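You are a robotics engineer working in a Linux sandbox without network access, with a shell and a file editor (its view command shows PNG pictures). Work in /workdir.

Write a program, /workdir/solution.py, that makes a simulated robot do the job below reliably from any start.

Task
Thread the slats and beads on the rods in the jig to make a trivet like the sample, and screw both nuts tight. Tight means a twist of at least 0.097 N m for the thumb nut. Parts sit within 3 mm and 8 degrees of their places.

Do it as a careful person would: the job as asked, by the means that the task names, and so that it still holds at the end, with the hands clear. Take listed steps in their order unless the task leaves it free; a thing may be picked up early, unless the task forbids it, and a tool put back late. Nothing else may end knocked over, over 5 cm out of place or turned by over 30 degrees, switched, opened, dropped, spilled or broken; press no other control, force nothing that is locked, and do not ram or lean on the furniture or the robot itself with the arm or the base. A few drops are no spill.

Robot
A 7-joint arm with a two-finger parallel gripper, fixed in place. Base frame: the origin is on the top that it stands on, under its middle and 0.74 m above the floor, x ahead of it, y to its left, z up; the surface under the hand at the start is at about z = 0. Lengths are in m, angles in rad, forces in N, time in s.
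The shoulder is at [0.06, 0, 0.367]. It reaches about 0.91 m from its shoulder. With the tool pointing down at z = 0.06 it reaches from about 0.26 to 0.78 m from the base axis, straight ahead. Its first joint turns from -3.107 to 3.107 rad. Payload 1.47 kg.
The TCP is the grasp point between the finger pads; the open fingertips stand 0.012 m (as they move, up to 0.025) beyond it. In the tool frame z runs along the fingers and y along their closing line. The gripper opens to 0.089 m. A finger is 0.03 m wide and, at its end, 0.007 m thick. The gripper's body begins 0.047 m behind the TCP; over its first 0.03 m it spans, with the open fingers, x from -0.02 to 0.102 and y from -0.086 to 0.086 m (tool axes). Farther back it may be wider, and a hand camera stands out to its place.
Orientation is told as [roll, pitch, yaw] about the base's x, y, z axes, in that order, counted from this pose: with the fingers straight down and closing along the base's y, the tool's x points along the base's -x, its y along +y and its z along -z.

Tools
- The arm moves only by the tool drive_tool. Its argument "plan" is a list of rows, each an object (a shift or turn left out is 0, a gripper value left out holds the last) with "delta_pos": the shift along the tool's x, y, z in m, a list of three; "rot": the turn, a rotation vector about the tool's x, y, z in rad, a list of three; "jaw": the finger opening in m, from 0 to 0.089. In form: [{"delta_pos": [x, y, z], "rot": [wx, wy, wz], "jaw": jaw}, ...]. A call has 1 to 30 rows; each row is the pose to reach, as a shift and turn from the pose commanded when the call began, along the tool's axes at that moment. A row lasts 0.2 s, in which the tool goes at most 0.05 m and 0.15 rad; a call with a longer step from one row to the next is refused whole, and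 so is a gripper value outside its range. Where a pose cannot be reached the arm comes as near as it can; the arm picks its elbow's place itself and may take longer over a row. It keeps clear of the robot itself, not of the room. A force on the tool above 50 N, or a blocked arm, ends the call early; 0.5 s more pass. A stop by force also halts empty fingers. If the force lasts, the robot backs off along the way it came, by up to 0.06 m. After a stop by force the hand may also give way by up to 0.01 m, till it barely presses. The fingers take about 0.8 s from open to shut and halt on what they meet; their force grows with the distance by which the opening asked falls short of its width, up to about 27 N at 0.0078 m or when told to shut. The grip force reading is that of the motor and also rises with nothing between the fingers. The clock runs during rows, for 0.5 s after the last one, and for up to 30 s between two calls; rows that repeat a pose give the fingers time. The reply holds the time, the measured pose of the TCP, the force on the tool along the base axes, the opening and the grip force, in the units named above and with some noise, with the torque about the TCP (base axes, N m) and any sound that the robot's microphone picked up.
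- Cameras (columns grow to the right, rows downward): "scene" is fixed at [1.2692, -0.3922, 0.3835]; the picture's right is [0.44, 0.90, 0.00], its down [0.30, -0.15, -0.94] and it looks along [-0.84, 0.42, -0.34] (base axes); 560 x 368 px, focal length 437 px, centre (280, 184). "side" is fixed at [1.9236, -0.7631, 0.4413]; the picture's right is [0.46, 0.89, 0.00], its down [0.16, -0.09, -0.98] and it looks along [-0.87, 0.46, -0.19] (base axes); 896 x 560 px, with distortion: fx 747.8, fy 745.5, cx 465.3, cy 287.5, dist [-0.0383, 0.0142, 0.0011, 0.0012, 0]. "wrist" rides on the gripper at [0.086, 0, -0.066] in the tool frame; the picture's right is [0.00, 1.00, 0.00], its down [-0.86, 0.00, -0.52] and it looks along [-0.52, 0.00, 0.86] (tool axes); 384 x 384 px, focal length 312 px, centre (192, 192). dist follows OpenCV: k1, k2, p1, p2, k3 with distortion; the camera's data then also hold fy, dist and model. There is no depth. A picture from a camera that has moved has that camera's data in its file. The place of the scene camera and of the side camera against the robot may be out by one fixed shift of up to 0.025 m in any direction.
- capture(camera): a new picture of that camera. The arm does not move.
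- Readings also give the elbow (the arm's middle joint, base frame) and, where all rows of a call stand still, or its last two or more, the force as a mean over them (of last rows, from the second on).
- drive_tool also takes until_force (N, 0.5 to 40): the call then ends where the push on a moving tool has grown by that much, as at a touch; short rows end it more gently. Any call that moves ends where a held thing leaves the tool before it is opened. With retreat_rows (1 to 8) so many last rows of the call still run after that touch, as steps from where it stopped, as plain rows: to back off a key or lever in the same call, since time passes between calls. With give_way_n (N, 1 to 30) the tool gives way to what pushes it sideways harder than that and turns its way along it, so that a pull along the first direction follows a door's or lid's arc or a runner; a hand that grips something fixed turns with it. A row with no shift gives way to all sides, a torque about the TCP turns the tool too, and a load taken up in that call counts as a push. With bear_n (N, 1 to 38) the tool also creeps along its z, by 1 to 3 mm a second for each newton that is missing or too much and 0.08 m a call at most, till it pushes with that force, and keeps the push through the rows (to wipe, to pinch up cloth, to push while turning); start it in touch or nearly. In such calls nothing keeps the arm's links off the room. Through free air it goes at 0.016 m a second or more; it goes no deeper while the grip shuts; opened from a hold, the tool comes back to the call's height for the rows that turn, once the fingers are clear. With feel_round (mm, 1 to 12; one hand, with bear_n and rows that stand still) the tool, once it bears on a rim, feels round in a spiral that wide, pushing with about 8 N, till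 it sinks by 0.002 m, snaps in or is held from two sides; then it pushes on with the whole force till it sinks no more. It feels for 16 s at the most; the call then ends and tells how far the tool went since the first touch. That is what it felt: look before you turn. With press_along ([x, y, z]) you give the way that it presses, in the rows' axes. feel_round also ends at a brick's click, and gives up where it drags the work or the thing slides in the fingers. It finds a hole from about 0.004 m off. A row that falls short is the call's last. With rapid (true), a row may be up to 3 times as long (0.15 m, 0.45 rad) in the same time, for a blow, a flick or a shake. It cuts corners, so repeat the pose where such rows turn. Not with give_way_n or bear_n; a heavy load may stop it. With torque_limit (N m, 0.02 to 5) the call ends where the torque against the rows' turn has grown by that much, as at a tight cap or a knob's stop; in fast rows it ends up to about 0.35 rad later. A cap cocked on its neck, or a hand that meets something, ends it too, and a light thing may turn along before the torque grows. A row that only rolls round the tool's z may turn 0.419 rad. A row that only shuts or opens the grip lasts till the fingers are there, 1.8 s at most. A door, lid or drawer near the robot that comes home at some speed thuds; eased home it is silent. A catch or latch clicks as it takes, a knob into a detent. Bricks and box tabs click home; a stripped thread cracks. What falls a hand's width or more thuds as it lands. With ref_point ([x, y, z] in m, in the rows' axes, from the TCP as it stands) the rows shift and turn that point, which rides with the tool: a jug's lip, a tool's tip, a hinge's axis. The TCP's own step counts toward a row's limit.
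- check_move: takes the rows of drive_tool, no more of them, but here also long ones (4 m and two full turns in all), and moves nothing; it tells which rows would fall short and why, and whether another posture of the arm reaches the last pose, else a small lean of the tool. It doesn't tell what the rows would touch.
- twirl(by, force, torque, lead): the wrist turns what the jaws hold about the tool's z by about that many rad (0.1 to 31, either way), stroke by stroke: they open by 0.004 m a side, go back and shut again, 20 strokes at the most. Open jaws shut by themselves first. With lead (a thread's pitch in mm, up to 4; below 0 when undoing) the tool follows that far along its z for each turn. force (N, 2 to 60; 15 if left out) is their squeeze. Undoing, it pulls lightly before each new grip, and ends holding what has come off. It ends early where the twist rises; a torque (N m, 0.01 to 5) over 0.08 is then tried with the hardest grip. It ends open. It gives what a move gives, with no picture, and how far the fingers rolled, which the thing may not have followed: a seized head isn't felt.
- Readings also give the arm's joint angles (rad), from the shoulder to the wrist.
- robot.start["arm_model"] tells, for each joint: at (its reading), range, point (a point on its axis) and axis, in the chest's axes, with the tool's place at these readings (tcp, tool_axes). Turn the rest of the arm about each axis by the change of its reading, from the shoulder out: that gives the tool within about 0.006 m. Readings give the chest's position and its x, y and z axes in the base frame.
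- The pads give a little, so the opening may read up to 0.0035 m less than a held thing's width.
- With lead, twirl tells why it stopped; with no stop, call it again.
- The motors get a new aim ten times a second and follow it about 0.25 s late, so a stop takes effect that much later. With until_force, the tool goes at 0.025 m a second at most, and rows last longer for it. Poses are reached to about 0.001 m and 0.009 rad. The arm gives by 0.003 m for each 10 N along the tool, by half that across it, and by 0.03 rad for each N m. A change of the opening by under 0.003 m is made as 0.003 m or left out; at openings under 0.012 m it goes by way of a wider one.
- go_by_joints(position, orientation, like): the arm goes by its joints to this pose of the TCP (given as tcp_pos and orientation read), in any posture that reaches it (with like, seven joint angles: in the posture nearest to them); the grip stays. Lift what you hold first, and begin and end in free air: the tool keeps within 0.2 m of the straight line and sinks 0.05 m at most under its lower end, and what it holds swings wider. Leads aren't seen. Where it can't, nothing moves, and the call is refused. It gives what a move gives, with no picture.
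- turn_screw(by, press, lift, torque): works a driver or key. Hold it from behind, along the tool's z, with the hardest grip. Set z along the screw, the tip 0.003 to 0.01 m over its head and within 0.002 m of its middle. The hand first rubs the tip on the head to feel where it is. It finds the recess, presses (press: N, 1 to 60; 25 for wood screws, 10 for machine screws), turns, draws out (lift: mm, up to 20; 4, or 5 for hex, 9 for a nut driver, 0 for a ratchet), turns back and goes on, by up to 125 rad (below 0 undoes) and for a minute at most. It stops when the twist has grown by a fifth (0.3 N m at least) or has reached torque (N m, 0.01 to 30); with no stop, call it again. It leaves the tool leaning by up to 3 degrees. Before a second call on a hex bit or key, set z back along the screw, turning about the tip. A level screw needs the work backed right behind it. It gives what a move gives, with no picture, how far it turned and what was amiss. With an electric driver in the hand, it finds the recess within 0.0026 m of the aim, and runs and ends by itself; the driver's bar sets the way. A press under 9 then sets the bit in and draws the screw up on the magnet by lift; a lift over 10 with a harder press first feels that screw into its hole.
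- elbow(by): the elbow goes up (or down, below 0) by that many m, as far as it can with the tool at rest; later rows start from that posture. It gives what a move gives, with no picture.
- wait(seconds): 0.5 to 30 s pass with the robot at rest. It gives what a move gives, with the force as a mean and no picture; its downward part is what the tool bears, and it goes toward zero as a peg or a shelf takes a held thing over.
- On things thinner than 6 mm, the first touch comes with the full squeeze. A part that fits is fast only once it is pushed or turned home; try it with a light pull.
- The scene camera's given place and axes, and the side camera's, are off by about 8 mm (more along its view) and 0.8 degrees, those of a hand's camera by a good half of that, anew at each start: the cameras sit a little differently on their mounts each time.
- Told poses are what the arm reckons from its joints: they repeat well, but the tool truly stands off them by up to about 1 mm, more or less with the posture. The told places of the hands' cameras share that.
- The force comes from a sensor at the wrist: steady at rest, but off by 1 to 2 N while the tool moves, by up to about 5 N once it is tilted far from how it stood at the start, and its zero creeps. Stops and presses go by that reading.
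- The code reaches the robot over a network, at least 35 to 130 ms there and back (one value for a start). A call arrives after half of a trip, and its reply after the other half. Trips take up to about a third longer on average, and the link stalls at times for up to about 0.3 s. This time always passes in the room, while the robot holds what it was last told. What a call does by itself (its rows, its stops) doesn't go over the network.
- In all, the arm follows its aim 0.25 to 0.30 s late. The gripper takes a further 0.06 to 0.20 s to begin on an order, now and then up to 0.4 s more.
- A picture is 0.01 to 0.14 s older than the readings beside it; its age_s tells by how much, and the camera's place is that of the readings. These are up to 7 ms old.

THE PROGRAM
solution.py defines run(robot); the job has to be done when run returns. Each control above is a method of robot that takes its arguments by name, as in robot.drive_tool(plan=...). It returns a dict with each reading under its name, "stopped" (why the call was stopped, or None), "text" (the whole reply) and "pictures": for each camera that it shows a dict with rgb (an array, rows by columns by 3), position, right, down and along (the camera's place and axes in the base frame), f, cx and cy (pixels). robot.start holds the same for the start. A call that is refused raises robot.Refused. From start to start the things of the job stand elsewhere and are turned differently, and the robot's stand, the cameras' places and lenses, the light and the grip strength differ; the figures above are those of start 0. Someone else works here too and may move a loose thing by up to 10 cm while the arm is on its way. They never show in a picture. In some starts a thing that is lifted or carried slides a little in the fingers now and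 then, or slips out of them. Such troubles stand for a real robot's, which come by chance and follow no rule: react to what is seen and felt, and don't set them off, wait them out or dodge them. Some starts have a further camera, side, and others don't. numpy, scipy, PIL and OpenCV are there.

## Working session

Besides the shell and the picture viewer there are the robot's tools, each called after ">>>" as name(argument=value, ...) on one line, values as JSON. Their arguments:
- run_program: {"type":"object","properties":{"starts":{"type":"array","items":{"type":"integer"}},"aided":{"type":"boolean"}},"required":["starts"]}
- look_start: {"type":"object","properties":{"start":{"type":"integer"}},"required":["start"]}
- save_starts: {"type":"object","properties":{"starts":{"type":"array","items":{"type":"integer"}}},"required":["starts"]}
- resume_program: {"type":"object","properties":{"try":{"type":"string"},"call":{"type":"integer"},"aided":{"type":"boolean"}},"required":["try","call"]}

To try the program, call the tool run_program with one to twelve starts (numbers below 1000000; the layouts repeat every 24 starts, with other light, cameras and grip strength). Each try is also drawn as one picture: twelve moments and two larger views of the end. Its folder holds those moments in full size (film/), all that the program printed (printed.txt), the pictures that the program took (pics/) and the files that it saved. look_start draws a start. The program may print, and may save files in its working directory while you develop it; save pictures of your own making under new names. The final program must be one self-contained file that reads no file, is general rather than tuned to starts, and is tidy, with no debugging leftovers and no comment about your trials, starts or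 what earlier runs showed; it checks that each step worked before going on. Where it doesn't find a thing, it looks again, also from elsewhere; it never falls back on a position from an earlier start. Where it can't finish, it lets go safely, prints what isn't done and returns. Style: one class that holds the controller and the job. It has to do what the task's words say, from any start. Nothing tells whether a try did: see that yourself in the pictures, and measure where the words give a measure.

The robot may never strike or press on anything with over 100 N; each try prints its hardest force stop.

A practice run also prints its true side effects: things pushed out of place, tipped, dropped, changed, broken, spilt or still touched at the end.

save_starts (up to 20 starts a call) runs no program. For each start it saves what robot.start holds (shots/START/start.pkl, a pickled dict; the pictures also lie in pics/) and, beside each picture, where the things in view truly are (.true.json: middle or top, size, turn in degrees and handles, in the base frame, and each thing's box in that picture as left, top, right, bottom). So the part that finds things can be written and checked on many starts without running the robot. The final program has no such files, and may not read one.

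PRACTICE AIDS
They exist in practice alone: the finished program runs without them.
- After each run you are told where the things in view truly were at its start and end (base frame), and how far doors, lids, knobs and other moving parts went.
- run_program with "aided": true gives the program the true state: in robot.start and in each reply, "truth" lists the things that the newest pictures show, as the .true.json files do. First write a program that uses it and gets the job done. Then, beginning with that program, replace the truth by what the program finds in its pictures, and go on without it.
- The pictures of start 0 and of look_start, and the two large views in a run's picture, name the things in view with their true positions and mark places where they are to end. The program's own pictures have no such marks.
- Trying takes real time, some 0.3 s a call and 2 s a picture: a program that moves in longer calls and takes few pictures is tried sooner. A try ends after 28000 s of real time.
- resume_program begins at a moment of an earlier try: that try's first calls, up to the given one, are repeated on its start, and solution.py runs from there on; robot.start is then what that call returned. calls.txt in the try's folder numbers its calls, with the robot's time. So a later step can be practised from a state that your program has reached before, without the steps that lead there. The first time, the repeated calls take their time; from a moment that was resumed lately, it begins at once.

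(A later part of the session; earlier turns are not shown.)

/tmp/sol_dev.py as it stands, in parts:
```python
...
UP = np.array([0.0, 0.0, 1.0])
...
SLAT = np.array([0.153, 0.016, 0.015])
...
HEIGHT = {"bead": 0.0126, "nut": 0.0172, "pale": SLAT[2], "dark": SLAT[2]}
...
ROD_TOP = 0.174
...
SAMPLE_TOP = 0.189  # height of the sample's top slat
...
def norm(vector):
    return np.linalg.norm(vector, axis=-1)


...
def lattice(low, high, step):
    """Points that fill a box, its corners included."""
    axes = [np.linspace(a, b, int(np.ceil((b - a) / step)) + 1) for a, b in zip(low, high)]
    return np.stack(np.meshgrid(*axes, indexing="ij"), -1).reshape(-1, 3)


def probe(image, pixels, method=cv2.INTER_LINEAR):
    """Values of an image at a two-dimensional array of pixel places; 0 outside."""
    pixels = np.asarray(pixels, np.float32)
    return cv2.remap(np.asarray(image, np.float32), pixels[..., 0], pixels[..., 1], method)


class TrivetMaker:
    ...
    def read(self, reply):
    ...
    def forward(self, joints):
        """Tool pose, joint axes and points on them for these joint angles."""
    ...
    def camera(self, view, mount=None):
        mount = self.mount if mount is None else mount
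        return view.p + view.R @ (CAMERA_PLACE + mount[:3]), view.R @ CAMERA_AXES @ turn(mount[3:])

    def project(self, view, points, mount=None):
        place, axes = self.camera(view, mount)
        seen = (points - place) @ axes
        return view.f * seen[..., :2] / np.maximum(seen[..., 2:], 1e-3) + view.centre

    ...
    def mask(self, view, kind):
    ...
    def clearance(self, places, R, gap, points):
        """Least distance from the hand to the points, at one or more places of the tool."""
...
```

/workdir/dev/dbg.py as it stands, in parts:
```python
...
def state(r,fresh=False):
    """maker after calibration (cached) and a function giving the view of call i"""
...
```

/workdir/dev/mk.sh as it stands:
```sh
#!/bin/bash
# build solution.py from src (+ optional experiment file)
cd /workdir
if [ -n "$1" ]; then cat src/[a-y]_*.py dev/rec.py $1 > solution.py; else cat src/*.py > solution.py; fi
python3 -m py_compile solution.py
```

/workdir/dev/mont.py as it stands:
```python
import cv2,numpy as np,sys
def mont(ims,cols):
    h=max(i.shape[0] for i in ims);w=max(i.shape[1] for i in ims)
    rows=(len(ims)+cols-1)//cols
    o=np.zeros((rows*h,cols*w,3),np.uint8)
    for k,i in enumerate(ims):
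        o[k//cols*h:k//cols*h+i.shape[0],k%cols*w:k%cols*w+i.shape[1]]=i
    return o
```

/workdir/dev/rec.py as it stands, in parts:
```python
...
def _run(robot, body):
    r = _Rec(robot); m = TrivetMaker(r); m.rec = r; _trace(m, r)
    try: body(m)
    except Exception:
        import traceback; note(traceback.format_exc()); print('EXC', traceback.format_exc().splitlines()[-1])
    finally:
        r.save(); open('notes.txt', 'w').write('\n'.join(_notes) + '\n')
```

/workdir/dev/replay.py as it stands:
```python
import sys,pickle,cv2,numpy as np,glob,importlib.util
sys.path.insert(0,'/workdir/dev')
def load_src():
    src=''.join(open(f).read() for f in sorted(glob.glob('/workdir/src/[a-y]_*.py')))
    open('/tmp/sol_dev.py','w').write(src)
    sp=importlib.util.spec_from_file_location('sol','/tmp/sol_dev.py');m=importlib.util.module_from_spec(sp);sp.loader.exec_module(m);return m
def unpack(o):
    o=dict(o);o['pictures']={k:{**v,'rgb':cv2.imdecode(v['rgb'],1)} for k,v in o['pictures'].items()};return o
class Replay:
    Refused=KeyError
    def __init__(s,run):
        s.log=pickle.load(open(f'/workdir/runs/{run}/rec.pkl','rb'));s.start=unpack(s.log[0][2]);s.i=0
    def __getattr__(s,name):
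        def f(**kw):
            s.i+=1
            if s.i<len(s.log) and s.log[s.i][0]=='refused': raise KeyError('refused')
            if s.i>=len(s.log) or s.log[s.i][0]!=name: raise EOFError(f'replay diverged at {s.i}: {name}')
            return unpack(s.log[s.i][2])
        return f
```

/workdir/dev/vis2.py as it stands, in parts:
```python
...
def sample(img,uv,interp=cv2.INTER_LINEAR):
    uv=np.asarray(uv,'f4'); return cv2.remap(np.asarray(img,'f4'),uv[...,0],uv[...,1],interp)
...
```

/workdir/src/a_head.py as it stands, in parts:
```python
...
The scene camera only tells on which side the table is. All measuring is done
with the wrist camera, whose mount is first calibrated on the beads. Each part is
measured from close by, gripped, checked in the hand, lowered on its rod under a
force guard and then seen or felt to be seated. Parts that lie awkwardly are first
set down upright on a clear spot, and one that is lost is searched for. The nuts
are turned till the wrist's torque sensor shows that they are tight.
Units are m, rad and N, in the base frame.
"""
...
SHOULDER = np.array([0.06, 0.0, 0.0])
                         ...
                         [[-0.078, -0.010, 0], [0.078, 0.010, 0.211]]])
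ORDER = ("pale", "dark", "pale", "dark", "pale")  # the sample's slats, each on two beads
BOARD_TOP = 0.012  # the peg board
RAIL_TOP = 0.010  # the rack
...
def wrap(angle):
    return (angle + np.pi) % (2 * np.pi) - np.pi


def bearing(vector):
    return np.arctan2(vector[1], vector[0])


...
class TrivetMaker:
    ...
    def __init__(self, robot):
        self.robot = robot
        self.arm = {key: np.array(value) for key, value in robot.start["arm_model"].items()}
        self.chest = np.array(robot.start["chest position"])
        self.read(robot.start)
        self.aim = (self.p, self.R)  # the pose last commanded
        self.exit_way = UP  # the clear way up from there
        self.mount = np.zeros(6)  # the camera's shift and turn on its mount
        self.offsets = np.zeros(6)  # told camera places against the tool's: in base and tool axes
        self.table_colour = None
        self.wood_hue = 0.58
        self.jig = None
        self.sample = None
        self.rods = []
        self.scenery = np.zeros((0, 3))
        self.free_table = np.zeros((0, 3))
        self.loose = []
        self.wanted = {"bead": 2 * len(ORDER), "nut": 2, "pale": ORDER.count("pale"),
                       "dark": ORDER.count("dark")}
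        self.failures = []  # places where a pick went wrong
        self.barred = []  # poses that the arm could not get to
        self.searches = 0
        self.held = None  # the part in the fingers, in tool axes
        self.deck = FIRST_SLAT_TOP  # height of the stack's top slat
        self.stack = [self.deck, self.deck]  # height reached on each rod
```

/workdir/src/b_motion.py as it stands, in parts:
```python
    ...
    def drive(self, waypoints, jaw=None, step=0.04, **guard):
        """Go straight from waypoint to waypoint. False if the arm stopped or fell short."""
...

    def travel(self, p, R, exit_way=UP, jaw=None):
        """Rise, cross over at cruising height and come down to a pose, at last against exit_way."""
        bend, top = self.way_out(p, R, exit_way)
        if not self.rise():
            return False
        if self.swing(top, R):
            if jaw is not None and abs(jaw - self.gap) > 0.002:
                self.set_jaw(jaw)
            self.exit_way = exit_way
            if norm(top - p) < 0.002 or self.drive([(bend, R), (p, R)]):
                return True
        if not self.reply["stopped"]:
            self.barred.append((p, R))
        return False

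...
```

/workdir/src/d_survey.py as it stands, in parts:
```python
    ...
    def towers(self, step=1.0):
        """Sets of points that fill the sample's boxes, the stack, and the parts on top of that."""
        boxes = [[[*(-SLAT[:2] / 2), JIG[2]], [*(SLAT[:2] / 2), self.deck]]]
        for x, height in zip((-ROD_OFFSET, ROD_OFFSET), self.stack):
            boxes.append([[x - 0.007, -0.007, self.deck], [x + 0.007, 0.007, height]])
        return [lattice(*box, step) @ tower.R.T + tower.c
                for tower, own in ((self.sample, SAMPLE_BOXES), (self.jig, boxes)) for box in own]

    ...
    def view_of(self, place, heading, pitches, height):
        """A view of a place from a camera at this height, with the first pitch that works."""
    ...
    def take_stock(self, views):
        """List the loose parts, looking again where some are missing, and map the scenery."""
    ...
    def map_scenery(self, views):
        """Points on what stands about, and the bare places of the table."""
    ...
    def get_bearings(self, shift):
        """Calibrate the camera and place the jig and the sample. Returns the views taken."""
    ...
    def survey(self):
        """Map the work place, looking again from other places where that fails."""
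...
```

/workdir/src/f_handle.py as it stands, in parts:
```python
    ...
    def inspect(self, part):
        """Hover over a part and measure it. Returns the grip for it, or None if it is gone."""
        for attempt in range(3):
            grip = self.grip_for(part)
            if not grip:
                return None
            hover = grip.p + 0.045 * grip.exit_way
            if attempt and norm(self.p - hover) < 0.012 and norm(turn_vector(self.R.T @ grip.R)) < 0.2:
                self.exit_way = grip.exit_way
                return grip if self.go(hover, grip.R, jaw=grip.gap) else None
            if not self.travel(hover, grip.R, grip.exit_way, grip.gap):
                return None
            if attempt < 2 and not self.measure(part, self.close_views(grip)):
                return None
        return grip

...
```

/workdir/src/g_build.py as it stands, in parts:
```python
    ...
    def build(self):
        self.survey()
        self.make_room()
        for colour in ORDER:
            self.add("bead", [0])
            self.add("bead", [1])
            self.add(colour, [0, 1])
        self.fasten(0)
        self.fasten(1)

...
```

```bash
cd /workdir; cat src/d_survey.py
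```

```text
    # ------------------------------------------------------------------ survey

    def table_bearing(self):
        """Direction of the blue table top, from the scene picture."""
        picture = self.robot.start["pictures"]["scene"]
        floor = lattice([-0.9, -0.9, 0], [0.9, 0.9, 0], 0.01)
        seen = (floor - picture["position"]) @ np.column_stack(
            [picture["right"], picture["down"], picture["along"]])
        pixels = picture["f"] * seen[:, :2] / np.maximum(seen[:, 2:], 1e-3) + [picture["cx"], picture["cy"]]
        colour = probe(cv2.GaussianBlur(picture["rgb"], (0, 0), 1.5), pixels[None])[0] + 10
        usable = (colour.sum(1) > 40) & (norm(floor) > 0.45) & (norm(floor) < 0.9)
        blue = np.log(colour[usable, 2] / colour[usable, 0])
        return bearing(floor[usable][blue > np.percentile(blue, 92) - 0.13].mean(0))

    def jig_in(self, view):
        """The jig's first slat in a view: a dark slat with plain wood along both sides."""
        wood = self.mask(view, "wood") | self.mask(view, "pale")
        flanks = np.array([[x, y, 0] for x in np.linspace(-0.085, 0.085, 12) for y in (-0.025, 0.025)])
        beyond = flanks * [0.8, 2, 1]
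        for slat in self.detect_slats(view, "dark", FIRST_SLAT_TOP):
            c = np.r_[slat.c[:2], FIRST_SLAT_TOP]
            share = [probe(wood, self.project(view, points @ slat.R.T + c)[None]).mean()
                     for points in (flanks, beyond)]
            if share[0] > 0.8 and share[1] < 0.55:
                outward = slat.R[:, 0] @ (c - SHOULDER) > 0
                return Record(kind="dark", c=c, R=slat.R @ turn(0 * UP if outward else np.pi * UP))
        return None

    def find_jig(self, shift):
        """Look down on the table from high up till the jig is in view."""
        middle = self.table_bearing() - 0.12 + 4 * shift
        self.go(np.r_[self.p[:2], 0.42])
        for swing, radius in ((0, 0.42), (-0.4, 0.42), (0.3, 0.42), (0, 0.6), (-0.8, 0.42)):
            self.travel(turn((middle + swing) * UP) @ [radius, 0, 0.42], hand(middle + swing, CAMERA_TILT))
            self.table_colour = None
            view = self.look()
            self.jig = self.jig_in(view)
            if self.jig:
                return view
        raise RuntimeError("the jig was not found")

    def overview(self, shift=0.0):
        """Views of the whole working area, from different sides."""
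        facing = bearing(self.jig.c)
        views = []
        for x, y, z, heading, pitch in (
                (0.30, -0.17, 0.38, -0.6, 0.30), (0.36, -0.06, 0.33, -0.3, 0.05),
                (0.34, 0.10, 0.33, 0.3, 0.15),
                (0.38, 0.22, 0.40, 0.9, 0.40), (0.54, 0.20, 0.38, 1.1, 0.40),
                (0.72, 0.15, 0.34, 0.2, 0.50), (0.77, 0.00, 0.34, 0.0, 0.60),
                (0.75, -0.14, 0.34, -0.2, 0.50), (0.66, -0.06, 0.34, -0.3, 0.70),
                (0.50, -0.12, 0.34, -0.9, 0.35)):
            self.travel(turn(facing * UP) @ [x - shift, y - shift, z + shift],
                        hand(facing + heading, pitch), jaw=WIDE)
            views.append(self.look())
        return views

    def jig_views(self, poses, shift):
        views = []
        for x, y, z, heading in poses:
            self.travel(self.jig.c * [1, 1, 0] + self.jig.R @ [x - shift / 2, y, z + shift / 2],
                        hand(bearing(self.jig.R[:, 0]) + heading))
            views.append(self.look())
        return views

    def align(self, views):
        """Take out the fixed offsets between the camera's told places and the tool's readings."""
        terms = np.array([np.c_[np.eye(3), view.R] for view in views])
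        errors = np.concatenate([view.p - view.reading for view in views])
        rows = np.vstack([*terms, np.diag([0.6, 0.6, 0.6, 0.1, 0.1, 0.1])])
        offsets = np.linalg.lstsq(rows, np.r_[errors, np.zeros(6)], rcond=None)[0]
        self.offsets += offsets
        for view, term in zip(views, terms):
            view.p = view.p - term @ offsets

    def calibrate(self, views):
        """Find the camera's place on the hand from beads that several views show."""
        sightings = [[self.fit_across(bead, view) for bead in self.detect(view, "bead")] for view in views]
        groups = [group for group in self.gather(views, "bead", sightings) if len(group) >= 3]
        if len(groups) < 4:
            raise RuntimeError("too few beads were seen to calibrate the camera")
        pixels = [[self.project(view, bead.c) for view, bead in group] for group in groups]

        def misfit(values):
            mount, beads = values[:6], values[6:].reshape(-1, 3)
            errors = [self.project(view, c, mount) - pixel
                      for c, group, seen in zip(beads, groups, pixels)
                      for (view, _), pixel in zip(group, seen)]
            return np.concatenate(errors + [mount / 0.05, (beads[:, 2] - HEIGHT["bead"] / 2) * on_table / 0.002])

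        values = np.concatenate([self.mount] + [np.mean([bead.c for _, bead in group], 0) for group in groups])
        on_table = np.zeros(len(groups))
        for loss, scale in (("soft_l1", 1.0), ("cauchy", 0.3), ("cauchy", 0.3)):
            values = least_squares(misfit, values, loss=loss, f_scale=scale, x_scale=0.001, max_nfev=40).x
            on_table = abs(values[8::3] - HEIGHT["bead"] / 2) < 0.005
        if np.median(abs(misfit(values))) > 0.4:
            raise RuntimeError("the camera's calibration does not fit the pictures")
        self.mount = values[:6]
        for view in views:
            view.clear = self.unhidden(view)

    def fit_across(self, part, view):
        """Fit a part to one view without changing its height."""
        return self.fit(part, [view], [0.01, 0.01, 0, 0, 0, 0], (3, 2, 2))

    def measure_rod(self, guess, views):
        """Place of an upright rod from the sideways offsets of its two edges in each view."""
        offsets = np.arange(-60, 61) * 1e-4
        heights = np.linspace(0.09, ROD_TOP - 0.006, 60)
        lines = []
        for view in views:
            across = np.cross(guess - self.camera(view)[0], UP)
            across /= norm(across)
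            pixels = self.project(view, guess + heights[:, None, None] * UP + offsets[:, None] * across)
            in_sight = probe(view.clear, pixels).min(1) > 0.99
            if in_sight.sum() < 20:
                continue
            colours = probe(view.root, pixels[in_sight], cv2.INTER_CUBIC)
            change = np.minimum(norm(colours[:, 6:] - colours[:, :-6]), 0.12).mean(0)
            span = round(2 * ROD_RADIUS / 1e-4)
            both = ndimage.gaussian_filter1d(change[span:] * change[:-span], 2)
            lines.append(np.r_[across[:2], (both.argmax() - (len(both) - 1) / 2) * 1e-4])
        lines = np.array(lines)
        if len(lines) < 3:
            raise RuntimeError("a rod is not in sight")
        result = least_squares(lambda shift: lines[:, :2] @ shift - lines[:, 2], np.zeros(2),
                               loss="soft_l1", f_scale=2e-4, x_scale=1e-3)
        return guess + np.r_[result.x, 0]

    def measure_jig(self, views, close_views):
        """Place the rods: roughly by the first slat, then by their own edges."""
        rough = self.jig_in(views[0]) or self.jig
        starts = [Record(kind="dark", c=rough.c - 0.001 * UP + x * rough.R[:, 0], R=rough.R)
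                  for x in np.arange(-4, 5) * 0.007]
        slat = max((self.fit(start, views, [0.01, 0.01, 0.003, 0, 0, 0.1], size=np.r_[SLAT[:2], 0.002])
                    for start in starts), key=lambda slat: slat.support)
        guesses = [slat.c * [1, 1, 0] + side * ROD_OFFSET * slat.R[:, 0] for side in (-1, 1)]
        rods = [self.measure_rod(guess, close_views) for guess in guesses]
        if slat.match < 0.4 or max(norm(np.subtract(rods, guesses))) > 0.0025:
            raise RuntimeError("the rods were not found on the jig")
        self.rods = rods
        self.jig = Record(kind="dark", c=np.mean(rods, 0), R=turn(bearing(rods[1] - rods[0]) * UP))

    def find_sample(self, views):
        """Place the sample by its top slat."""
        slats = [self.fit(slat, views, [0.01, 0.01, 0.003, 0, 0, 0.1])
                 for view in views for slat in self.detect_slats(view, "pale", SAMPLE_TOP)]
        slats = [slat for slat in slats if slat.match > 0.5 and abs(slat.c[2] + 0.004 - SAMPLE_TOP) < 0.008]
        if not slats:
            raise RuntimeError("the sample was not found")
        self.sample = max(slats, key=lambda slat: slat.support)
        self.sample.c[2] = 0

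    def towers(self, step=1.0):
        """Sets of points that fill the sample's boxes, the stack, and the parts on top of that."""
        boxes = [[[*(-SLAT[:2] / 2), JIG[2]], [*(SLAT[:2] / 2), self.deck]]]
        for x, height in zip((-ROD_OFFSET, ROD_OFFSET), self.stack):
            boxes.append([[x - 0.007, -0.007, self.deck], [x + 0.007, 0.007, height]])
        return [lattice(*box, step) @ tower.R.T + tower.c
                for tower, own in ((self.sample, SAMPLE_BOXES), (self.jig, boxes)) for box in own]

    def sightings(self, view, kind):
        parts = self.detect(view, kind)
        if not parts:
            return []
        hidden = np.any([self.covers(view, tower, np.array([part.c for part in parts]))
                         for tower in [*self.towers(), lattice(PLATE[0] * [1, 1, 0], PLATE[1], 1.0)]], 0)
        return [part for part, out in zip(parts, hidden) if not out]

    @staticmethod
    def overlap(part, other):
        """Whether a part's middle lies in the place that another takes up."""
        offset = (part.c - other.c) * [1, 1, 0]
        if other.kind in PROFILE:
            return norm(offset) < 0.011
        along = offset @ other.R[:, 0]
        return abs(along) < SLAT[0] / 2 + 0.003 and norm(offset - along * other.R[:, 0]) < 0.012

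    def list_parts(self, views):
        """List the loose parts that the views agree on; return the sightings left in doubt."""
        self.loose, doubtful = [], []
        for kinds in (("pale", "dark"), ("nut",), ("bead",)):
            groups = [group for kind in kinds
                      for group in self.gather(views, kind, [self.sightings(view, kind) for view in views])]
            for group in sorted(groups, key=len, reverse=True):
                part = Record(kind=group[0][1].kind, c=np.mean([seen.c for _, seen in group], 0),
                              R=group[0][1].R, views=[view for view, _ in group])
                if self.wanted[part.kind] == 0 or any(self.overlap(part, other) for other in self.loose):
                    continue
                if part.kind not in PROFILE:
                    part.views = [view for view in views if probe(view.clear, self.project(view, part.c)[None, None])]
                if len(part.views) > 1:
                    turning = 0 if part.kind in PROFILE else 0.1
                    part = self.fit(part, part.views, [0.01, 0.01, 0.01, 0, turning, turning])
                    if part.match > 0.3 and 0 < part.c[2] < 0.04:
                        part = self.attitude(part, part.views)
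                    if part.match > 0.6 and 0.003 < part.c[2] < 0.036:
                        self.loose.append(part)
                        continue
                doubtful.append(self.fit_across(group[0][1], group[0][0]))
        return sorted((part for part in doubtful if part.match > 0.4), key=lambda part: -part.match)

    def short_of(self, kind):
        return sum(part.kind == kind for part in self.loose) < self.wanted[kind]

    def view_of(self, place, heading, pitches, height):
        """A view of a place from a camera at this height, with the first pitch that works."""
        points = self.obstacles()
        for pitch in pitches:
            R = hand(heading, pitch)
            sight = R @ CAMERA_AXES[:, 2]
            p = place + sight * (height - place[2]) / sight[2] - R @ CAMERA_PLACE
            if norm((p - SHOULDER)[:2]) > 0.22 and self.best_pose([Record(p=p, R=R, gap=WIDE, cost=0)], points):
                return [self.look()] if self.travel(p, R) else []
        return []

    def scan(self, places, views):
        """Try a missing bead or nut at these places, given in the jig's axes; list one that fits."""
        places = np.array(places) @ self.jig.R.T + self.jig.c
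        for kind in filter(self.short_of, PROFILE):
            fits = [self.fit(Record(kind=kind, c=c + 0.007 * UP, R=np.eye(3), views=views), views,
                             [0.003, 0.003, 0.001, 0, 0, 0], (8, 5, 3, 2)) for c in places]
            fits = [fit for fit in fits if min(norm((self.rods - fit.c)[:, :2])) > 0.007
                    and not any(self.overlap(fit, other) for other in self.loose)]
            for fit in sorted(fits, key=lambda fit: -fit.match)[:3]:
                part = self.attitude(fit, views)
                if (part.match > 0.6 and min(norm((self.rods - part.c)[:, :2])) > 0.006
                        and abs(self.surface(part)[:, 2].min() - places[0, 2]) < 0.001):
                    self.loose.append(part)
                    break

    def list_strays(self):
        """List the beads and nuts that have come to rest beside the stack on the jig, or on its top."""
        middle, heading, all_views = self.jig.c + self.deck * UP, bearing(self.jig.R[:, 0]), []
        for side in (-1, 1):
            views = [view for swing in (1.9, 1.1)
                     for view in self.view_of(middle, heading + side * swing, (-0.2, 0.1), 0.33)]
            ledge = lattice([-0.096, 0.005, JIG[2]], [0.096, 0.03, JIG[2]], 0.009)
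            self.scan(ledge[(abs(ledge[:, :2]) > SLAT[:2] / 2 + 0.005).any(1)] * [1, side, 1], views)
            all_views += views
        self.scan(lattice([-0.072, 0, self.deck], [0.072, 0, self.deck], 0.006), all_views)

    def take_stock(self, views):
        """List the loose parts, looking again where some are missing, and map the scenery."""
        doubtful = self.list_parts(views)
        self.map_scenery(views)
        for part in [part for part in doubtful if self.short_of(part.kind)][:8]:
            if self.short_of(part.kind) and not any(self.overlap(part, other) for other in self.loose):
                for swing in (-0.5, 0.5):
                    heading = bearing(part.c - SHOULDER) + swing
                    views = views + self.view_of(part.c, heading, (0.25, 0.5, 0.75, 0), 0.38)
                self.list_parts(views)
        if any(self.short_of(kind) for kind in self.wanted):
            views = views + self.overview(0.03)
            self.list_parts(views)
        if any(map(self.short_of, PROFILE)):
            self.list_strays()
        self.map_scenery(views)

    def search(self):
        """Look the table over anew, after something was not where it should be."""
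        self.searches += 1
        if self.searches > 14:
            raise RuntimeError("too many steps have gone wrong")
        self.take_stock(self.overview())

    def share(self, views, masks, points):
        """For each point: the share of the views that show it in their mask, and their number."""
        hits, counts = np.zeros(len(points)), np.zeros(len(points))
        for view, mask in zip(views, masks):
            column, row = self.project(view, points).round().clip(0, len(mask) - 1).astype(int).T
            counts += view.clear[row, column]
            hits += (view.clear & mask)[row, column]
        return hits / np.maximum(counts, 1), counts

    def clutter(self, views, across, edge):
        """Points on the other things that stand toward the wall, each taken to be tall."""
        masks = [self.mask(view, "table").astype(np.uint8) for view in views]
        known = self.towers() + [self.surface(part) for part in self.loose]
        for (view, mask), body in product(zip(views, masks), known):
            hull = cv2.convexHull(self.project(view, body).clip(-2000, 2000).round().astype(np.int32))
            cv2.fillConvexPoly(mask, hull, 1)
            cv2.polylines(mask, [hull], True, 1, 5)
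        floor = (self.jig.c + np.arange(-0.15, 0.4, 0.004)[:, None, None] * self.jig.R[:, 0]
                 + np.arange(0.25, edge - 0.01, 0.004)[:, None] * across)
        bare, counts = self.share(views, masks, floor.reshape(-1, 3))
        covered = ndimage.binary_closing(((bare < 0.55) & (counts > 0)).reshape(floor.shape[:2]), np.ones((3, 3)))
        covered = ndimage.binary_opening(covered, np.ones((5, 5)))
        rim = floor[covered & ~ndimage.binary_erosion(covered)]
        return np.vstack([rim + height * UP for height in np.arange(1, 12) * 0.01])

    def map_scenery(self, views):
        """Points on what stands about, and the bare places of the table."""
        level = lattice(self.jig.c - [0.55, 0.55, 0], self.jig.c + [0.55, 0.55, 0], 0.003)
        bare, counts = self.share(views, [self.mask(view, "table") for view in views], level)
        self.free_table = level[(bare > 0.7) & (counts >= 2)]

        wood, _ = self.share(views, [view.warm > 0.55 for view in views], level + BOARD_TOP * UP)
        flat = level[wood > 0.6] + BOARD_TOP * UP
        for part in self.loose:
            if part.c[2] < 0.0135:
                axes = turn(bearing(part.R[:, 0]) * UP)
                reach = [0.012, 0.012] if part.kind in PROFILE else SLAT[:2] / 2 + 0.005
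                flat = flat[(abs((flat - part.c) @ axes)[:, :2] > reach).any(1)]

        across = self.jig.R[:, 1] * np.sign((self.sample.c - self.jig.c) @ self.jig.R[:, 1])
        edge = max(0.4, np.percentile((self.free_table - self.jig.c) @ across, 99.8))
        clutter = self.clutter(views, across, edge)
        wall = lattice([-0.6, 0, 0], [0.5, 0, 0.6], 0.02) @ self.jig.R.T + self.jig.c + edge * across
        block = lattice(JIG * [-0.5, -0.5, 1], JIG * [0.5, 0.5, 1], 0.004) @ self.jig.R.T + self.jig.c
        column = lattice([0.01, -0.05, 0.1], [0.11, 0.05, 0.4], 0.015)
        self.scenery = np.vstack([flat, clutter, wall, block, lattice(*PLATE, 0.01), column])

    def get_bearings(self, shift):
        """Calibrate the camera and place the jig and the sample. Returns the views taken."""
        views = [self.find_jig(shift)] + self.overview(shift)
        wood = [view.hue[cv2.erode((view.warm > 0.55).astype(np.uint8), np.ones((15, 15))) > 0] for view in views]
        self.wood_hue = np.median(np.concatenate(wood))
        views += self.jig_views([(0, -0.03, 0.27, -1.7), (0, 0.03, 0.27, 1.7)], shift)
        close_views = self.jig_views([(-0.01, 0.055, 0.25, 0), (-0.10, 0.055, 0.25, 0),
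                                      (-0.10, -0.055, 0.25, 0), (-0.01, -0.055, 0.25, 0)], shift)
        self.align(views + close_views)
        self.calibrate(views + close_views)
        self.measure_jig(views, close_views + views[-2:])
        self.find_sample(views)
        return views + close_views

    def survey(self):
        """Map the work place, looking again from other places where that fails."""
        for shift in (0, 0.04, 0.02):
            try:
                return self.take_stock(self.get_bearings(shift))
            except RuntimeError as problem:
                print(f"Looking again: {problem}.")
        raise RuntimeError("the work place could not be measured")
```

```bash
cd /workdir/dev; cat dbg.py; cat > t_525.py <<'EOF'
from dbg import *
m,view=state('033_start184')
for i in (523,524,525):
    l=m.log[i]; m.read(l[2]); print(i,l[0],m.p*1000,m.joints,m.gap); print(l[2]['text'][:400])
m.read(m.log[525][2])
_,_,ax,links=m.forward(m.joints)
print('links',links*1000)
S=np.vstack(m.towers(0.004)[:2])
print('sample',m.sample.c, m.jig.c, m.rods)
p,R=m.p,m.R
for nm,P in (('sample',S),('rods',np.vstack([lattice(r+0.02*UP,r+ROD_TOP*UP,0.002) for r in m.rods]))):
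    print(nm,'hand clearance',m.clearance(p,R,0.007,P), 'forearm', norm(P[:,None]-np.vstack([np.linspace(links[5], links[3], 8)[:4] + side * ax[5] for side in (-0.04, 0.04)])).min())
    loc=(P-p)@R
    k=np.argsort(np.hypot(np.hypot(loc[:,0],loc[:,1]),np.maximum(0,loc[:,2])))[:3]
    print(loc[k]*1000)
print(R)
print([( (r+ROD_TOP*UP-p)@R*1000).round(1) for r in m.rods])
EOF
python3 t_525.py
```

```text
from maps import *
import os
def state(r,fresh=False):
    """maker after calibration (cached) and a function giving the view of call i"""
    R=Replay(r); f=f'/tmp/state_{r}.pkl'
    m=TrivetMaker(R)
    if os.path.exists(f) and not fresh: vars(m).update(pickle.load(open(f,'rb')))
    else:
        m.take_stock=lambda v: None
        caps=iter([i for i,l in enumerate(R.log) if l[0]=='capture'])
        def look():
            i=next(caps); j=max(k for k in range(i) if 'finger_gap' in R.log[k][2]); m.read(R.log[j][2])
            return m.view(unpack(R.log[i][2])['pictures']['wrist'])
        m.look=look; m.travel=m.go=lambda *a,**k: True
        m.survey(); del m.take_stock, m.look, m.travel, m.go
        pickle.dump({k:v for k,v in vars(m).items() if k!='robot'},open(f,'wb'))
    def view(i):
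        j=max(k for k in range(i) if 'finger_gap' in R.log[k][2]); m.read(R.log[j][2])
        pic=unpack(R.log[i][2])['pictures']['wrist']; v=m.view(pic); v.rgb=pic['rgb']; v.i=i; return v
    m.log=R.log; m.caps=[i for i,l in enumerate(R.log) if l[0]=='capture']
    return m,view
def over(m,v,parts,k=3,w=60,at=None):
    c=m.project(v,parts[0].c) if at is None else np.array(at); x0,y0=(c-w).round().astype(int)
    rgb=v.rgb.copy(); rgb[~v.clear]=rgb[~v.clear]*0.75+[0,0,30]
    im=cv2.resize(cv2.getRectSubPix(rgb,(2*w+1,2*w+1),(float(x0+w),float(y0+w)))[...,::-1],None,fx=k,fy=k,interpolation=cv2.INTER_CUBIC)
    im=(255*(im/255.)**0.7).astype(np.uint8)
    for p,col in zip(parts,((0,0,255),(0,255,0),(255,255,0))):
        own,_,_=m.outline(v,p)
        for q in m.project(v,own@p.R.T+p.c): cv2.circle(im,tuple(((q-[x0,y0]+0.5)*k).astype(int)),1,col,-1)
    cv2.putText(im,str(v.i),(3,14),0,0.5,(0,255,255),1)
    return im
def save(ims,cols,name='dbg'): cv2.imwrite(f'/workdir/view/{name}.png',mont(ims,cols))
np.set_printoptions(precision=2,suppress=True,linewidth=180)
523 go_by_joints [396.2 406.5 293.1] [ 1.1   0.27  0.04  1.91 -0.78  1.18  0.49] 0.0281
clock: 795.5
tcp_pos: [0.3962, 0.4065, 0.2931]
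orientation: [0.7, 0.003, -2.094]
ft_force: [0.1, 0.7, -0.4]
ft_torque: [-0.12, -0.06, -0.07]
finger_gap: 0.0281
grip_force: 0.1
joint angles: [1.105, 0.269, 0.044, 1.906, -0.78, 1.182, 0.49]
elbow: [0.1161, 0.1162, 0.636]
chest position: [-0.0, -0.0001, 0.3667]
chest axes: [[1.0, 0.0001, 0.0], [-0.0001, 1.0, 0.0], [0.0, 0.0, 1.0]]
stops so far: 2, th
524 drive_tool [396.2 406.5 293.1] [ 1.1   0.27  0.04  1.91 -0.78  1.18  0.49] 0.0
clock: 796.9
tcp_pos: [0.3962, 0.4065, 0.2931]
orientation: [0.7, 0.003, -2.094]
ft_force: [-0.1, 0.6, -0.5]
mean force: [-0.04, 0.69, -0.5]
ft_torque: [-0.1, -0.08, -0.05]
finger_gap: 0.0
grip_force: 19.1
joint angles: [1.105, 0.269, 0.044, 1.906, -0.78, 1.182, 0.49]
elbow: [0.1161, 0.1162, 0.636]
joints allow a turn about the tool's z of: [2.618, -3.491]
chest position: [-0.0, -0.0001, 0.3667]
c
525 drive_tool [397.1 407.2 152.5] [ 1.1   0.53  0.02  1.94 -0.91  0.98  0.73] 0.0072
clock: 798.7
tcp_pos: [0.3971, 0.4072, 0.1525]
orientation: [0.709, 0.0, -2.099]
ft_force: [-0.2, 0.1, -0.9]
ft_torque: [-0.06, -0.1, 0.0]
finger_gap: 0.0072
grip_force: 2.5
joint angles: [1.105, 0.529, 0.017, 1.943, -0.911, 0.977, 0.73]
elbow: [0.1461, 0.1731, 0.593]
joints allow a turn about the tool's z of: [2.793, -3.84]
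chest position: [-0.0, -0.0001, 0.3667]
chest axes: [[1.0, 0.0, 0.0], [0.
links [[ 60.    -0.1  366.7 ]
 [ 60.    -0.1  366.7 ]
 [126.41 132.07 619.66]
 [145.96 172.94 593.17]
 [263.5  419.79 372.74]
 [263.5  419.79 372.74]
 [313.39 456.21 266.15]]
sample [0.08 0.37 0.  ] [0.43 0.4  0.  ] [array([0.39, 0.36, 0.  ]), array([0.46, 0.43, 0.  ])]
sample hand clearance 0.02 forearm 0.17247619625009544
[[-115.95 -141.14 -198.14]
 [-115.22 -144.12 -200.7 ]
 [-115.95 -143.73 -195.12]]
rods hand clearance 0.02 forearm 0.24583048462219925
[[-42.47  13.89  12.57]
 [-42.47  15.19  11.05]
 [-42.47  12.59  14.09]]
[[ 0.5   0.66  0.56]
 [ 0.86 -0.38 -0.33]
 [ 0.    0.65 -0.76]]
[array([-42.5,  28.2,  -4.1]), array([50.7, 46.7, 11.7])]
```

```bash
cd /workdir/dev; cat maps.py; ls ../runs/*/rec.pkl | wc -l; ls ../runs/*/rec.pkl | cut -d/ -f3 | cut -d_ -f1 | uniq -c | tr '\n' ' '; nproc
```

```text
import sys;sys.path.insert(0,'/workdir/dev')
from replay import *
from mont import mont
S=load_src(); sys.modules['sol']=S; globals().update({k:v for k,v in vars(S).items() if not k.startswith('__')})
def surveyed(r):
    R=Replay(r); m=TrivetMaker(R); views=[]; look=m.look
    def lk():
        v=look(); v.rgb=unpack(R.log[R.i][2])['pictures']['wrist']['rgb']; views.append(v); return v
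    m.look=lk
    try: m.survey()
    except EOFError as e: print(r,e)
    del m.look
    return m,views
def draw(m,k=700):
    n=int(1.1*k); im=np.zeros((n,n,3),np.uint8)
    def px(P):
        q=(np.atleast_2d(P)-m.jig.c)@m.jig.R
        return np.c_[n/2-q[:,1]*k,n/2-q[:,0]*k].round().astype(int).clip(0,n-1)
    for x,y in px(m.free_table): im[y-1:y+2,x-1:x+2]=(110,80,60)
    sc=m.scenery[np.argsort(m.scenery[:,2])]
    for (x,y),z in zip(px(sc),sc[:,2]): im[y-1:y+2,x-1:x+2]=(60,140,190) if z<0.03 else (0,int(min(255,z*1100)),255-int(min(255,z*1100)))
    for p in m.loose:
        col={'bead':(255,255,255),'nut':(0,255,255),'pale':(180,255,180),'dark':(255,0,255)}[p.kind]
        cv2.polylines(im,[cv2.convexHull(px(m.surface(p)))],True,col,1)
        if p.seen<3 or p.match<0.7: cv2.putText(im,'%d/%.0f'%(p.seen,p.match*100),tuple(px(p.c)[0]+[6,0]),0,0.35,col)
    return im
if __name__=='__main__':
    ims=[]
    for r in sys.argv[1:]:
        m,v=surveyed(r); im=draw(m); cv2.putText(im,r,(5,20),0,0.6,(255,255,255)); ims.append(im)
    cv2.imwrite('/workdir/view/maps.png',mont(ims,2))
84
      2 007       2 008       1 009       1 010       1 011       1 012       1 013       1 014       1 015       1 016       4 017       8 018      12 019       2 020      10 021      12 022      10 023       2 029       6 032       6 033 2
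```

```bash
cd /workdir/dev; cat > t_order.py <<'EOF'
from dbg import *
import glob,io,contextlib
from multiprocessing import Pool
def colours(m,views):
    out=[]
    for layer in range(6):
        z=SAMPLE_TOP-SLAT[2]/2-(5-layer)*(SLAT[2]+HEIGHT['bead'])
        sh={'pale':[], 'dark':[]}; hue=[]
        for v in views:
            eye=(m.camera(v)[0]-m.sample.c-z*UP)@m.sample.R
            if abs(eye[1])<0.8*eye[2] or abs(eye[1])<0.3*norm(eye): continue
            pts=lattice([-0.07,np.sign(eye[1])*SLAT[1]/2,z-0.002],[0.07,np.sign(eye[1])*SLAT[1]/2,z+0.002],0.004)@m.sample.R.T+m.sample.c
            px=m.project(v,pts)[None]
            ok=probe(v.clear,px)[0]>0.99
            if ok.sum()<20: continue
            for k in sh: sh[k].append(probe(m.mask(v,k),px)[0][ok].mean())
            hue.append(np.median(probe(v.hue,px)[0][ok])-m.wood_hue)
        out.append((len(hue),np.mean(sh['pale']) if hue else -1,np.mean(sh['dark']) if hue else -1,np.mean(hue) if hue else 0))
    return out
def one(r):
    try:
        with contextlib.redirect_stdout(io.StringIO()): m,view=state(r)
        views=[view(i) for i in m.caps[:17]]
        return r+' '+' | '.join('%d %.2f %.2f %+.2f'%o for o in colours(m,views))
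    except Exception as e: return '%s ERR %r'%(r,e)
rs=[p.split('/')[-2] for t in sys.argv[1:] for p in sorted(glob.glob('/workdir/runs/%s_*/rec.pkl'%t))]
with Pool(2) as P: print('\n'.join(P.map(one,rs,1)))
EOF
time python3 t_order.py 021 022 023
```

```text
021_start26 2 0.00 0.00 -0.03 | 1 0.72 0.00 +0.04 | 1 0.00 0.84 -0.15 | 1 0.73 0.00 +0.06 | 0 -1.00 -1.00 +0.00 | 0 -1.00 -1.00 +0.00
021_start27 1 0.00 0.02 -0.03 | 1 0.88 0.00 +0.05 | 1 0.00 0.96 -0.15 | 1 0.84 0.00 +0.07 | 0 -1.00 -1.00 +0.00 | 0 -1.00 -1.00 +0.00
021_start29 0 -1.00 -1.00 +0.00 | 0 -1.00 -1.00 +0.00 | 0 -1.00 -1.00 +0.00 | 0 -1.00 -1.00 +0.00 | 0 -1.00 -1.00 +0.00 | 0 -1.00 -1.00 +0.00
021_start31 4 0.00 0.04 -0.04 | 3 1.00 0.00 +0.06 | 2 0.00 0.84 -0.11 | 0 -1.00 -1.00 +0.00 | 0 -1.00 -1.00 +0.00 | 0 -1.00 -1.00 +0.00
021_start36 1 0.00 0.00 -0.03 | 1 0.60 0.00 +0.04 | 1 0.00 0.87 -0.16 | 1 0.80 0.00 +0.06 | 1 0.00 0.94 -0.17 | 0 -1.00 -1.00 +0.00
021_start37 1 0.00 0.03 -0.04 | 1 0.89 0.00 +0.05 | 1 0.00 1.00 -0.16 | 1 0.68 0.00 +0.05 | 0 -1.00 -1.00 +0.00 | 0 -1.00 -1.00 +0.00
021_start38 2 0.01 0.00 -0.02 | 2 0.88 0.00 +0.05 | 3 0.00 0.75 -0.13 | 2 0.77 0.00 +0.05 | 1 0.00 0.97 -0.17 | 0 -1.00 -1.00 +0.00
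021_start39 1 0.04 0.00 -0.01 | 1 0.73 0.00 +0.05 | 1 0.00 1.00 -0.13 | 0 -1.00 -1.00 +0.00 | 0 -1.00 -1.00 +0.00 | 0 -1.00 -1.00 +0.00
021_start40 1 0.00 0.00 -0.04 | 2 0.98 0.00 +0.05 | 2 0.00 0.97 -0.15 | 0 -1.00 -1.00 +0.00 | 0 -1.00 -1.00 +0.00 | 0 -1.00 -1.00 +0.00
021_start46 2 0.00 0.04 -0.05 | 2 0.99 0.00 +0.06 | 1 0.00 0.96 -0.14 | 0 -1.00 -1.00 +0.00 | 0 -1.00 -1.00 +0.00 | 0 -1.00 -1.00 +0.00
022_start38 2 0.00 0.03 -0.03 | 2 0.89 0.00 +0.05 | 3 0.00 0.76 -0.14 | 2 0.77 0.00 +0.05 | 1 0.00 0.98 -0.18 | 0 -1.00 -1.00 +0.00
022_start40 1 0.00 0.02 -0.04 | 2 0.98 0.00 +0.05 | 2 0.00 0.99 -0.15 | 0 -1.00 -1.00 +0.00 | 0 -1.00 -1.00 +0.00 | 0 -1.00 -1.00 +0.00
022_start48 1 0.09 0.04 -0.03 | 1 0.92 0.00 +0.05 | 1 0.00 0.99 -0.15 | 0 -1.00 -1.00 +0.00 | 0 -1.00 -1.00 +0.00 | 0 -1.00 -1.00 +0.00
022_start49 2 0.00 0.13 -0.06 | 1 0.98 0.00 +0.06 | 1 0.00 0.96 -0.18 | 1 1.00 0.00 +0.09 | 0 -1.00 -1.00 +0.00 | 0 -1.00 -1.00 +0.00
022_start52 1 0.00 0.00 -0.02 | 0 -1.00 -1.00 +0.00 | 1 0.00 0.91 -0.14 | 1 0.87 0.00 +0.06 | 0 -1.00 -1.00 +0.00 | 0 -1.00 -1.00 +0.00
022_start54 2 0.00 0.00 -0.03 | 2 0.84 0.00 +0.05 | 1 0.00 0.72 -0.23 | 1 0.72 0.00 +0.06 | 0 -1.00 -1.00 +0.00 | 0 -1.00 -1.00 +0.00
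022_start56 0 -1.00 -1.00 +0.00 | 0 -1.00 -1.00 +0.00 | 0 -1.00 -1.00 +0.00 | 0 -1.00 -1.00 +0.00 | 0 -1.00 -1.00 +0.00 | 0 -1.00 -1.00 +0.00
022_start57 0 -1.00 -1.00 +0.00 | 0 -1.00 -1.00 +0.00 | 0 -1.00 -1.00 +0.00 | 0 -1.00 -1.00 +0.00 | 0 -1.00 -1.00 +0.00 | 0 -1.00 -1.00 +0.00
022_start58 3 0.00 0.02 -0.02 | 2 0.90 0.00 +0.05 | 1 0.00 0.96 -0.14 | 1 0.97 0.00 +0.08 | 0 -1.00 -1.00 +0.00 | 0 -1.00 -1.00 +0.00
022_start59 2 0.00 0.01 -0.04 | 3 0.90 0.00 +0.05 | 1 0.00 0.86 -0.16 | 1 0.88 0.00 +0.08 | 0 -1.00 -1.00 +0.00 | 0 -1.00 -1.00 +0.00
022_start62 2 0.00 0.00 -0.03 | 3 0.97 0.00 +0.06 | 3 0.00 0.82 -0.15 | 2 0.88 0.00 +0.07 | 1 0.00 0.89 -0.17 | 0 -1.00 -1.00 +0.00
022_start68 1 0.03 0.00 -0.02 | 1 0.65 0.01 +0.05 | 1 0.00 0.92 -0.14 | 0 -1.00 -1.00 +0.00 | 0 -1.00 -1.00 +0.00 | 0 -1.00 -1.00 +0.00
023_start65 0 -1.00 -1.00 +0.00 | 0 -1.00 -1.00 +0.00 | 0 -1.00 -1.00 +0.00 | 0 -1.00 -1.00 +0.00 | 0 -1.00 -1.00 +0.00 | 0 -1.00 -1.00 +0.00
023_start66 1 0.00 0.00 -0.02 | 1 0.95 0.00 +0.05 | 1 0.00 0.93 -0.14 | 1 0.86 0.00 +0.06 | 0 -1.00 -1.00 +0.00 | 0 -1.00 -1.00 +0.00
023_start67 2 0.00 0.20 -0.06 | 1 1.00 0.00 +0.06 | 0 -1.00 -1.00 +0.00 | 0 -1.00 -1.00 +0.00 | 0 -1.00 -1.00 +0.00 | 0 -1.00 -1.00 +0.00
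023_start69 0 -1.00 -1.00 +0.00 | 0 -1.00 -1.00 +0.00 | 0 -1.00 -1.00 +0.00 | 0 -1.00 -1.00 +0.00 | 0 -1.00 -1.00 +0.00 | 0 -1.00 -1.00 +0.00
023_start71 2 0.00 0.02 -0.04 | 1 0.88 0.00 +0.05 | 1 0.00 0.95 -0.15 | 1 1.00 0.00 +0.08 | 0 -1.00 -1.00 +0.00 | 0 -1.00 -1.00 +0.00
023_start72 1 0.01 0.03 -0.04 | 1 0.86 0.00 +0.06 | 1 0.00 0.97 -0.14 | 0 -1.00 -1.00 +0.00 | 0 -1.00 -1.00 +0.00 | 0 -1.00 -1.00 +0.00
023_start73 3 0.00 0.01 -0.05 | 2 0.98 0.00 +0.07 | 1 0.00 0.86 -0.18 | 1 0.96 0.00 +0.09 | 0 -1.00 -1.00 +0.00 | 0 -1.00 -1.00 +0.00
023_start76 1 0.00 0.05 -0.04 | 1 0.93 0.00 +0.05 | 1 0.00 0.97 -0.15 | 1 0.91 0.00 +0.06 | 0 -1.00 -1.00 +0.00 | 0 -1.00 -1.00 +0.00
023_start81 1 0.00 0.00 -0.05 | 0 -1.00 -1.00 +0.00 | 0 -1.00 -1.00 +0.00 | 0 -1.00 -1.00 +0.00 | 0 -1.00 -1.00 +0.00 | 0 -1.00 -1.00 +0.00
023_start83 2 0.00 0.02 -0.04 | 3 0.92 0.00 +0.05 | 0 -1.00 -1.00 +0.00 | 0 -1.00 -1.00 +0.00 | 0 -1.00 -1.00 +0.00 | 0 -1.00 -1.00 +0.00
real	0m4.755s
user	0m7.414s
sys	0m1.419s
```

```bash
cd /workdir; cp -r src /tmp/src_v3; python3 - <<'EOF'
import re
def sub(f,a,b):
    s=open(f).read(); assert s.count(a)==1,(f,a,s.count(a)); open(f,'w').write(s.replace(a,b))
sub('src/a_head.py','''with the wrist camera, whose mount is first calibrated on the beads. Each part is
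measured from close by, gripped, checked in the hand, lowered on its rod under a
force guard and then seen or felt to be seated. Parts that lie awkwardly are first
set down upright on a clear spot, and one that is lost is searched for. The nuts
are turned till the wrist's torque sensor shows that they are tight.
''','''with the wrist camera, whose mount is first calibrated on the beads. The order of
the slats is read from the sample. Each part is measured from close by, gripped,
checked in the hand, lowered on its rod under a force guard and then seen or felt
to be seated. Parts that lie awkwardly are first set down upright on a clear spot,
and one that is lost is searched for. The nuts are turned till the wrist's torque
sensor shows that they are tight.
''')
sub('src/a_head.py','''ORDER = ("pale", "dark", "pale", "dark", "pale")  # the sample's slats, each on two beads
''','''LAYERS = 5  # slats above the first one, each on two beads
''')
sub('src/a_head.py','''        self.wanted = {"bead": 2 * len(ORDER), "nut": 2, "pale": ORDER.count("pale"),
                       "dark": ORDER.count("dark")}
''','''        self.order = []  # the colours of the sample's slats, from the bottom up
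        self.wanted = {"bead": 2 * LAYERS, "slat": LAYERS, "nut": 2}
''')
sub('src/b_motion.py','''    def travel(self, p, R, exit_way=UP, jaw=None):''','''    def travel(self, p, R, exit_way=UP, jaw=None, **guard):''')
sub('src/b_motion.py','''self.drive([(bend, R), (p, R)]):
                return True
        if not self.reply["stopped"]:''','''self.drive([(bend, R), (p, R)], **guard):
                return True
        if not (self.held and self.reply["stopped"]):''')
sub('src/f_handle.py','''            if not self.travel(hover, grip.R, grip.exit_way, grip.gap):
''','''            guard = {"until_force": 8} if grip.room < 0.003 else {}
            if not self.travel(hover, grip.R, grip.exit_way, grip.gap, **guard):
''')
sub('src/g_build.py','for colour in ORDER:','for colour in self.order:')
sub('src/d_survey.py','''    def towers(self, step=1.0):''','''    def read_sample(self):
        """Note the colours of the sample's slats, from as many views of its sides as that takes."""
        heights = SAMPLE_TOP - SLAT[2] / 2 - np.arange(LAYERS)[::-1] * (SLAT[2] + HEIGHT["bead"])
        strip = lattice([-0.07, 0, -0.002], [0.07, 0, 0.002], 0.004) @ self.sample.R.T + self.sample.c
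        front = self.sample.R[:, 1] * np.sign((self.jig.c - self.sample.c) @ self.sample.R[:, 1])
        paleness = np.zeros(LAYERS)
        for side, swing in product((front, -front), (0, 0.5, -0.5)):
            faces = strip + side * SLAT[1] / 2 + heights[:, None, None] * UP
            for view in self.view_of(faces.mean((0, 1)), bearing(side) + swing, (-0.3, -0.1), 0.34):
                colours = (1.0 * self.mask(view, "pale") - self.mask(view, "dark")) * view.clear
                paleness += probe(colours, self.project(view, faces)).mean(1)
            if abs(paleness).min() > 0.3:
                self.order = ["pale" if value > 0 else "dark" for value in paleness]
                self.wanted.pop("slat", None)
                self.wanted.update(pale=self.order.count("pale"), dark=self.order.count("dark"))
                return
        raise RuntimeError("the colours of the sample's slats could not be made out")

    def towers(self, step=1.0):''')
sub('src/d_survey.py','''                return self.take_stock(self.get_bearings(shift))
''','''                views = self.get_bearings(shift)
                self.map_scenery(views)
                self.read_sample()
                return self.take_stock(views)
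''')
EOF
grep -n ORDER src/*.py dev/*.py | head
cd dev; cat > t_samp.py <<'EOF'
from maps import *
import glob,os,pickle
seen={}
for f in sorted(glob.glob('/tmp/state_*.pkl')):
    k=int(f.split('start')[-1][:-4])%24
    if k in seen: continue
    try: s=pickle.load(open(f,'rb'))
    except Exception as e: continue
    j,sm=s['jig'],s['sample']
    if sm is None: continue
    seen[k]=1
    print(k,'sample',sm.c[:2].round(2),'r %.2f'%norm(sm.c-SHOULDER),'in jig',((sm.c-j.c)@j.R)[:2].round(2),'yaw rel %.0f'%np.degrees(wrap(2*(bearing(sm.R[:,0])-bearing(j.R[:,0])))/2),'jig',j.c[:2].round(2))
EOF
python3 t_samp.py | sort -n
```

```text
src/c_vision.py:128:            scores.append(cv2.filter2D(flat, -1, bar.astype(np.float32), borderType=cv2.BORDER_CONSTANT))
dev/e11.py:28:    for colour in ORDER:
dev/vis2.py:19:            S.append(cv2.filter2D(m,-1,(core/core.sum()-rim/rim.sum()).astype('f4'),borderType=cv2.BORDER_CONSTANT))
0 sample [0.5  0.39] r 0.59 in jig [-0.08  0.32] yaw rel -11 jig [0.58 0.08]
1 sample [0.36 0.21] r 0.37 in jig [-0.12  0.28] yaw rel 31 jig [ 0.48 -0.07]
2 sample [0.45 0.18] r 0.43 in jig [-0.13  0.25] yaw rel -28 jig [ 0.58 -0.07]
3 sample [0.4  0.28] r 0.44 in jig [-0.08  0.3 ] yaw rel 24 jig [ 0.48 -0.02]
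4 sample [0.34 0.15] r 0.31 in jig [-0.19  0.22] yaw rel -14 jig [ 0.53 -0.07]
5 sample [0.27 0.16] r 0.27 in jig [-0.26  0.23] yaw rel -28 jig [ 0.53 -0.07]
6 sample [ 0.38 -0.12] r 0.34 in jig [-0.13  0.25] yaw rel -4 jig [ 0.29 -0.39]
7 sample [0.3  0.23] r 0.33 in jig [-0.18  0.25] yaw rel 15 jig [ 0.48 -0.02]
8 sample [ 0.38 -0.04] r 0.33 in jig [-0.23  0.27] yaw rel -3 jig [ 0.36 -0.39]
9 sample [0.39 0.22] r 0.40 in jig [-0.19  0.24] yaw rel -6 jig [ 0.58 -0.02]
10 sample [0.33 0.21] r 0.34 in jig [-0.16  0.28] yaw rel 10 jig [ 0.48 -0.07]
11 sample [0.37 0.17] r 0.35 in jig [-0.16  0.24] yaw rel 2 jig [ 0.53 -0.07]
12 sample [ 0.55 -0.02] r 0.49 in jig [-0.13  0.25] yaw rel -27 jig [ 0.47 -0.28]
13 sample [0.42 0.3 ] r 0.47 in jig [-0.11  0.32] yaw rel -6 jig [ 0.53 -0.02]
14 sample [0.42 0.2 ] r 0.41 in jig [-0.11  0.22] yaw rel 30 jig [ 0.53 -0.02]
15 sample [ 0.48 -0.02] r 0.42 in jig [-0.18  0.3 ] yaw rel -0 jig [ 0.39 -0.36]
16 sample [0.08 0.37] r 0.37 in jig [-0.26  0.23] yaw rel 4 jig [0.43 0.4 ]
17 sample [0.36 0.32] r 0.44 in jig [-0.23  0.25] yaw rel -19 jig [0.58 0.08]
18 sample [0.33 0.15] r 0.31 in jig [-0.19  0.22] yaw rel -13 jig [ 0.53 -0.07]
19 sample [0.07 0.42] r 0.42 in jig [-0.23  0.26] yaw rel 35 jig [0.43 0.39]
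20 sample [0.42 0.28] r 0.46 in jig [-0.11  0.3 ] yaw rel 11 jig [ 0.53 -0.02]
21 sample [ 0.38 -0.06] r 0.33 in jig [-0.17  0.3 ] yaw rel -23 jig [ 0.29 -0.39]
22 sample [0.38 0.29] r 0.43 in jig [-0.2   0.26] yaw rel 17 jig [0.58 0.03]
23 sample [0.37 0.3 ] r 0.43 in jig [-0.15  0.27] yaw rel 8 jig [0.53 0.03]
```

```bash
cd /workdir; sed -i 's/product((front, -front), (0, 0.5, -0.5))/product((front, -front), (0, 0.5, -0.5, 0.9, -0.9))/' src/d_survey.py; sed -i 's/for colour in ORDER/for colour in m.order/' dev/e11.py
cat > dev/e12.py <<'EOF'
def body(m):
    vo, rs = m.view_of, m.read_sample
    def read_sample():
        log = []
        def view_of(place, heading, pitches, height):
            v = vo(place, heading, pitches, height)
            front = m.sample.R[:, 1] * np.sign((m.jig.c - m.sample.c) @ m.sample.R[:, 1])
            s = '%.1f:' % wrap(heading - bearing(front))
            for view in v:
                side = front * np.sign(np.cos(heading - bearing(front)))
                heights = SAMPLE_TOP - SLAT[2] / 2 - np.arange(LAYERS)[::-1] * (SLAT[2] + HEIGHT["bead"])
                faces = lattice([-0.07, 0, -0.002], [0.07, 0, 0.002], 0.004) @ m.sample.R.T + m.sample.c + side * SLAT[1] / 2 + heights[:, None, None] * UP
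                s += str(probe((1.0 * m.mask(view, "pale") - m.mask(view, "dark")) * view.clear, m.project(view, faces)).mean(1).round(2)) + ' #%d' % (len(m.rec.log) - 1)
            log.append(s); return v
        m.view_of = view_of
        try: rs()
        finally: m.view_of = vo; print(' '.join(log), ''.join(c[0] for c in m.order), 'barred', len(m.barred))
    m.read_sample = read_sample
    m.survey(); print({k: sum(p.kind == k for p in m.loose) for k in m.wanted})
def run(robot): _run(robot, body)
EOF
dev/mk.sh dev/e12.py
```

```text
(no output)
```

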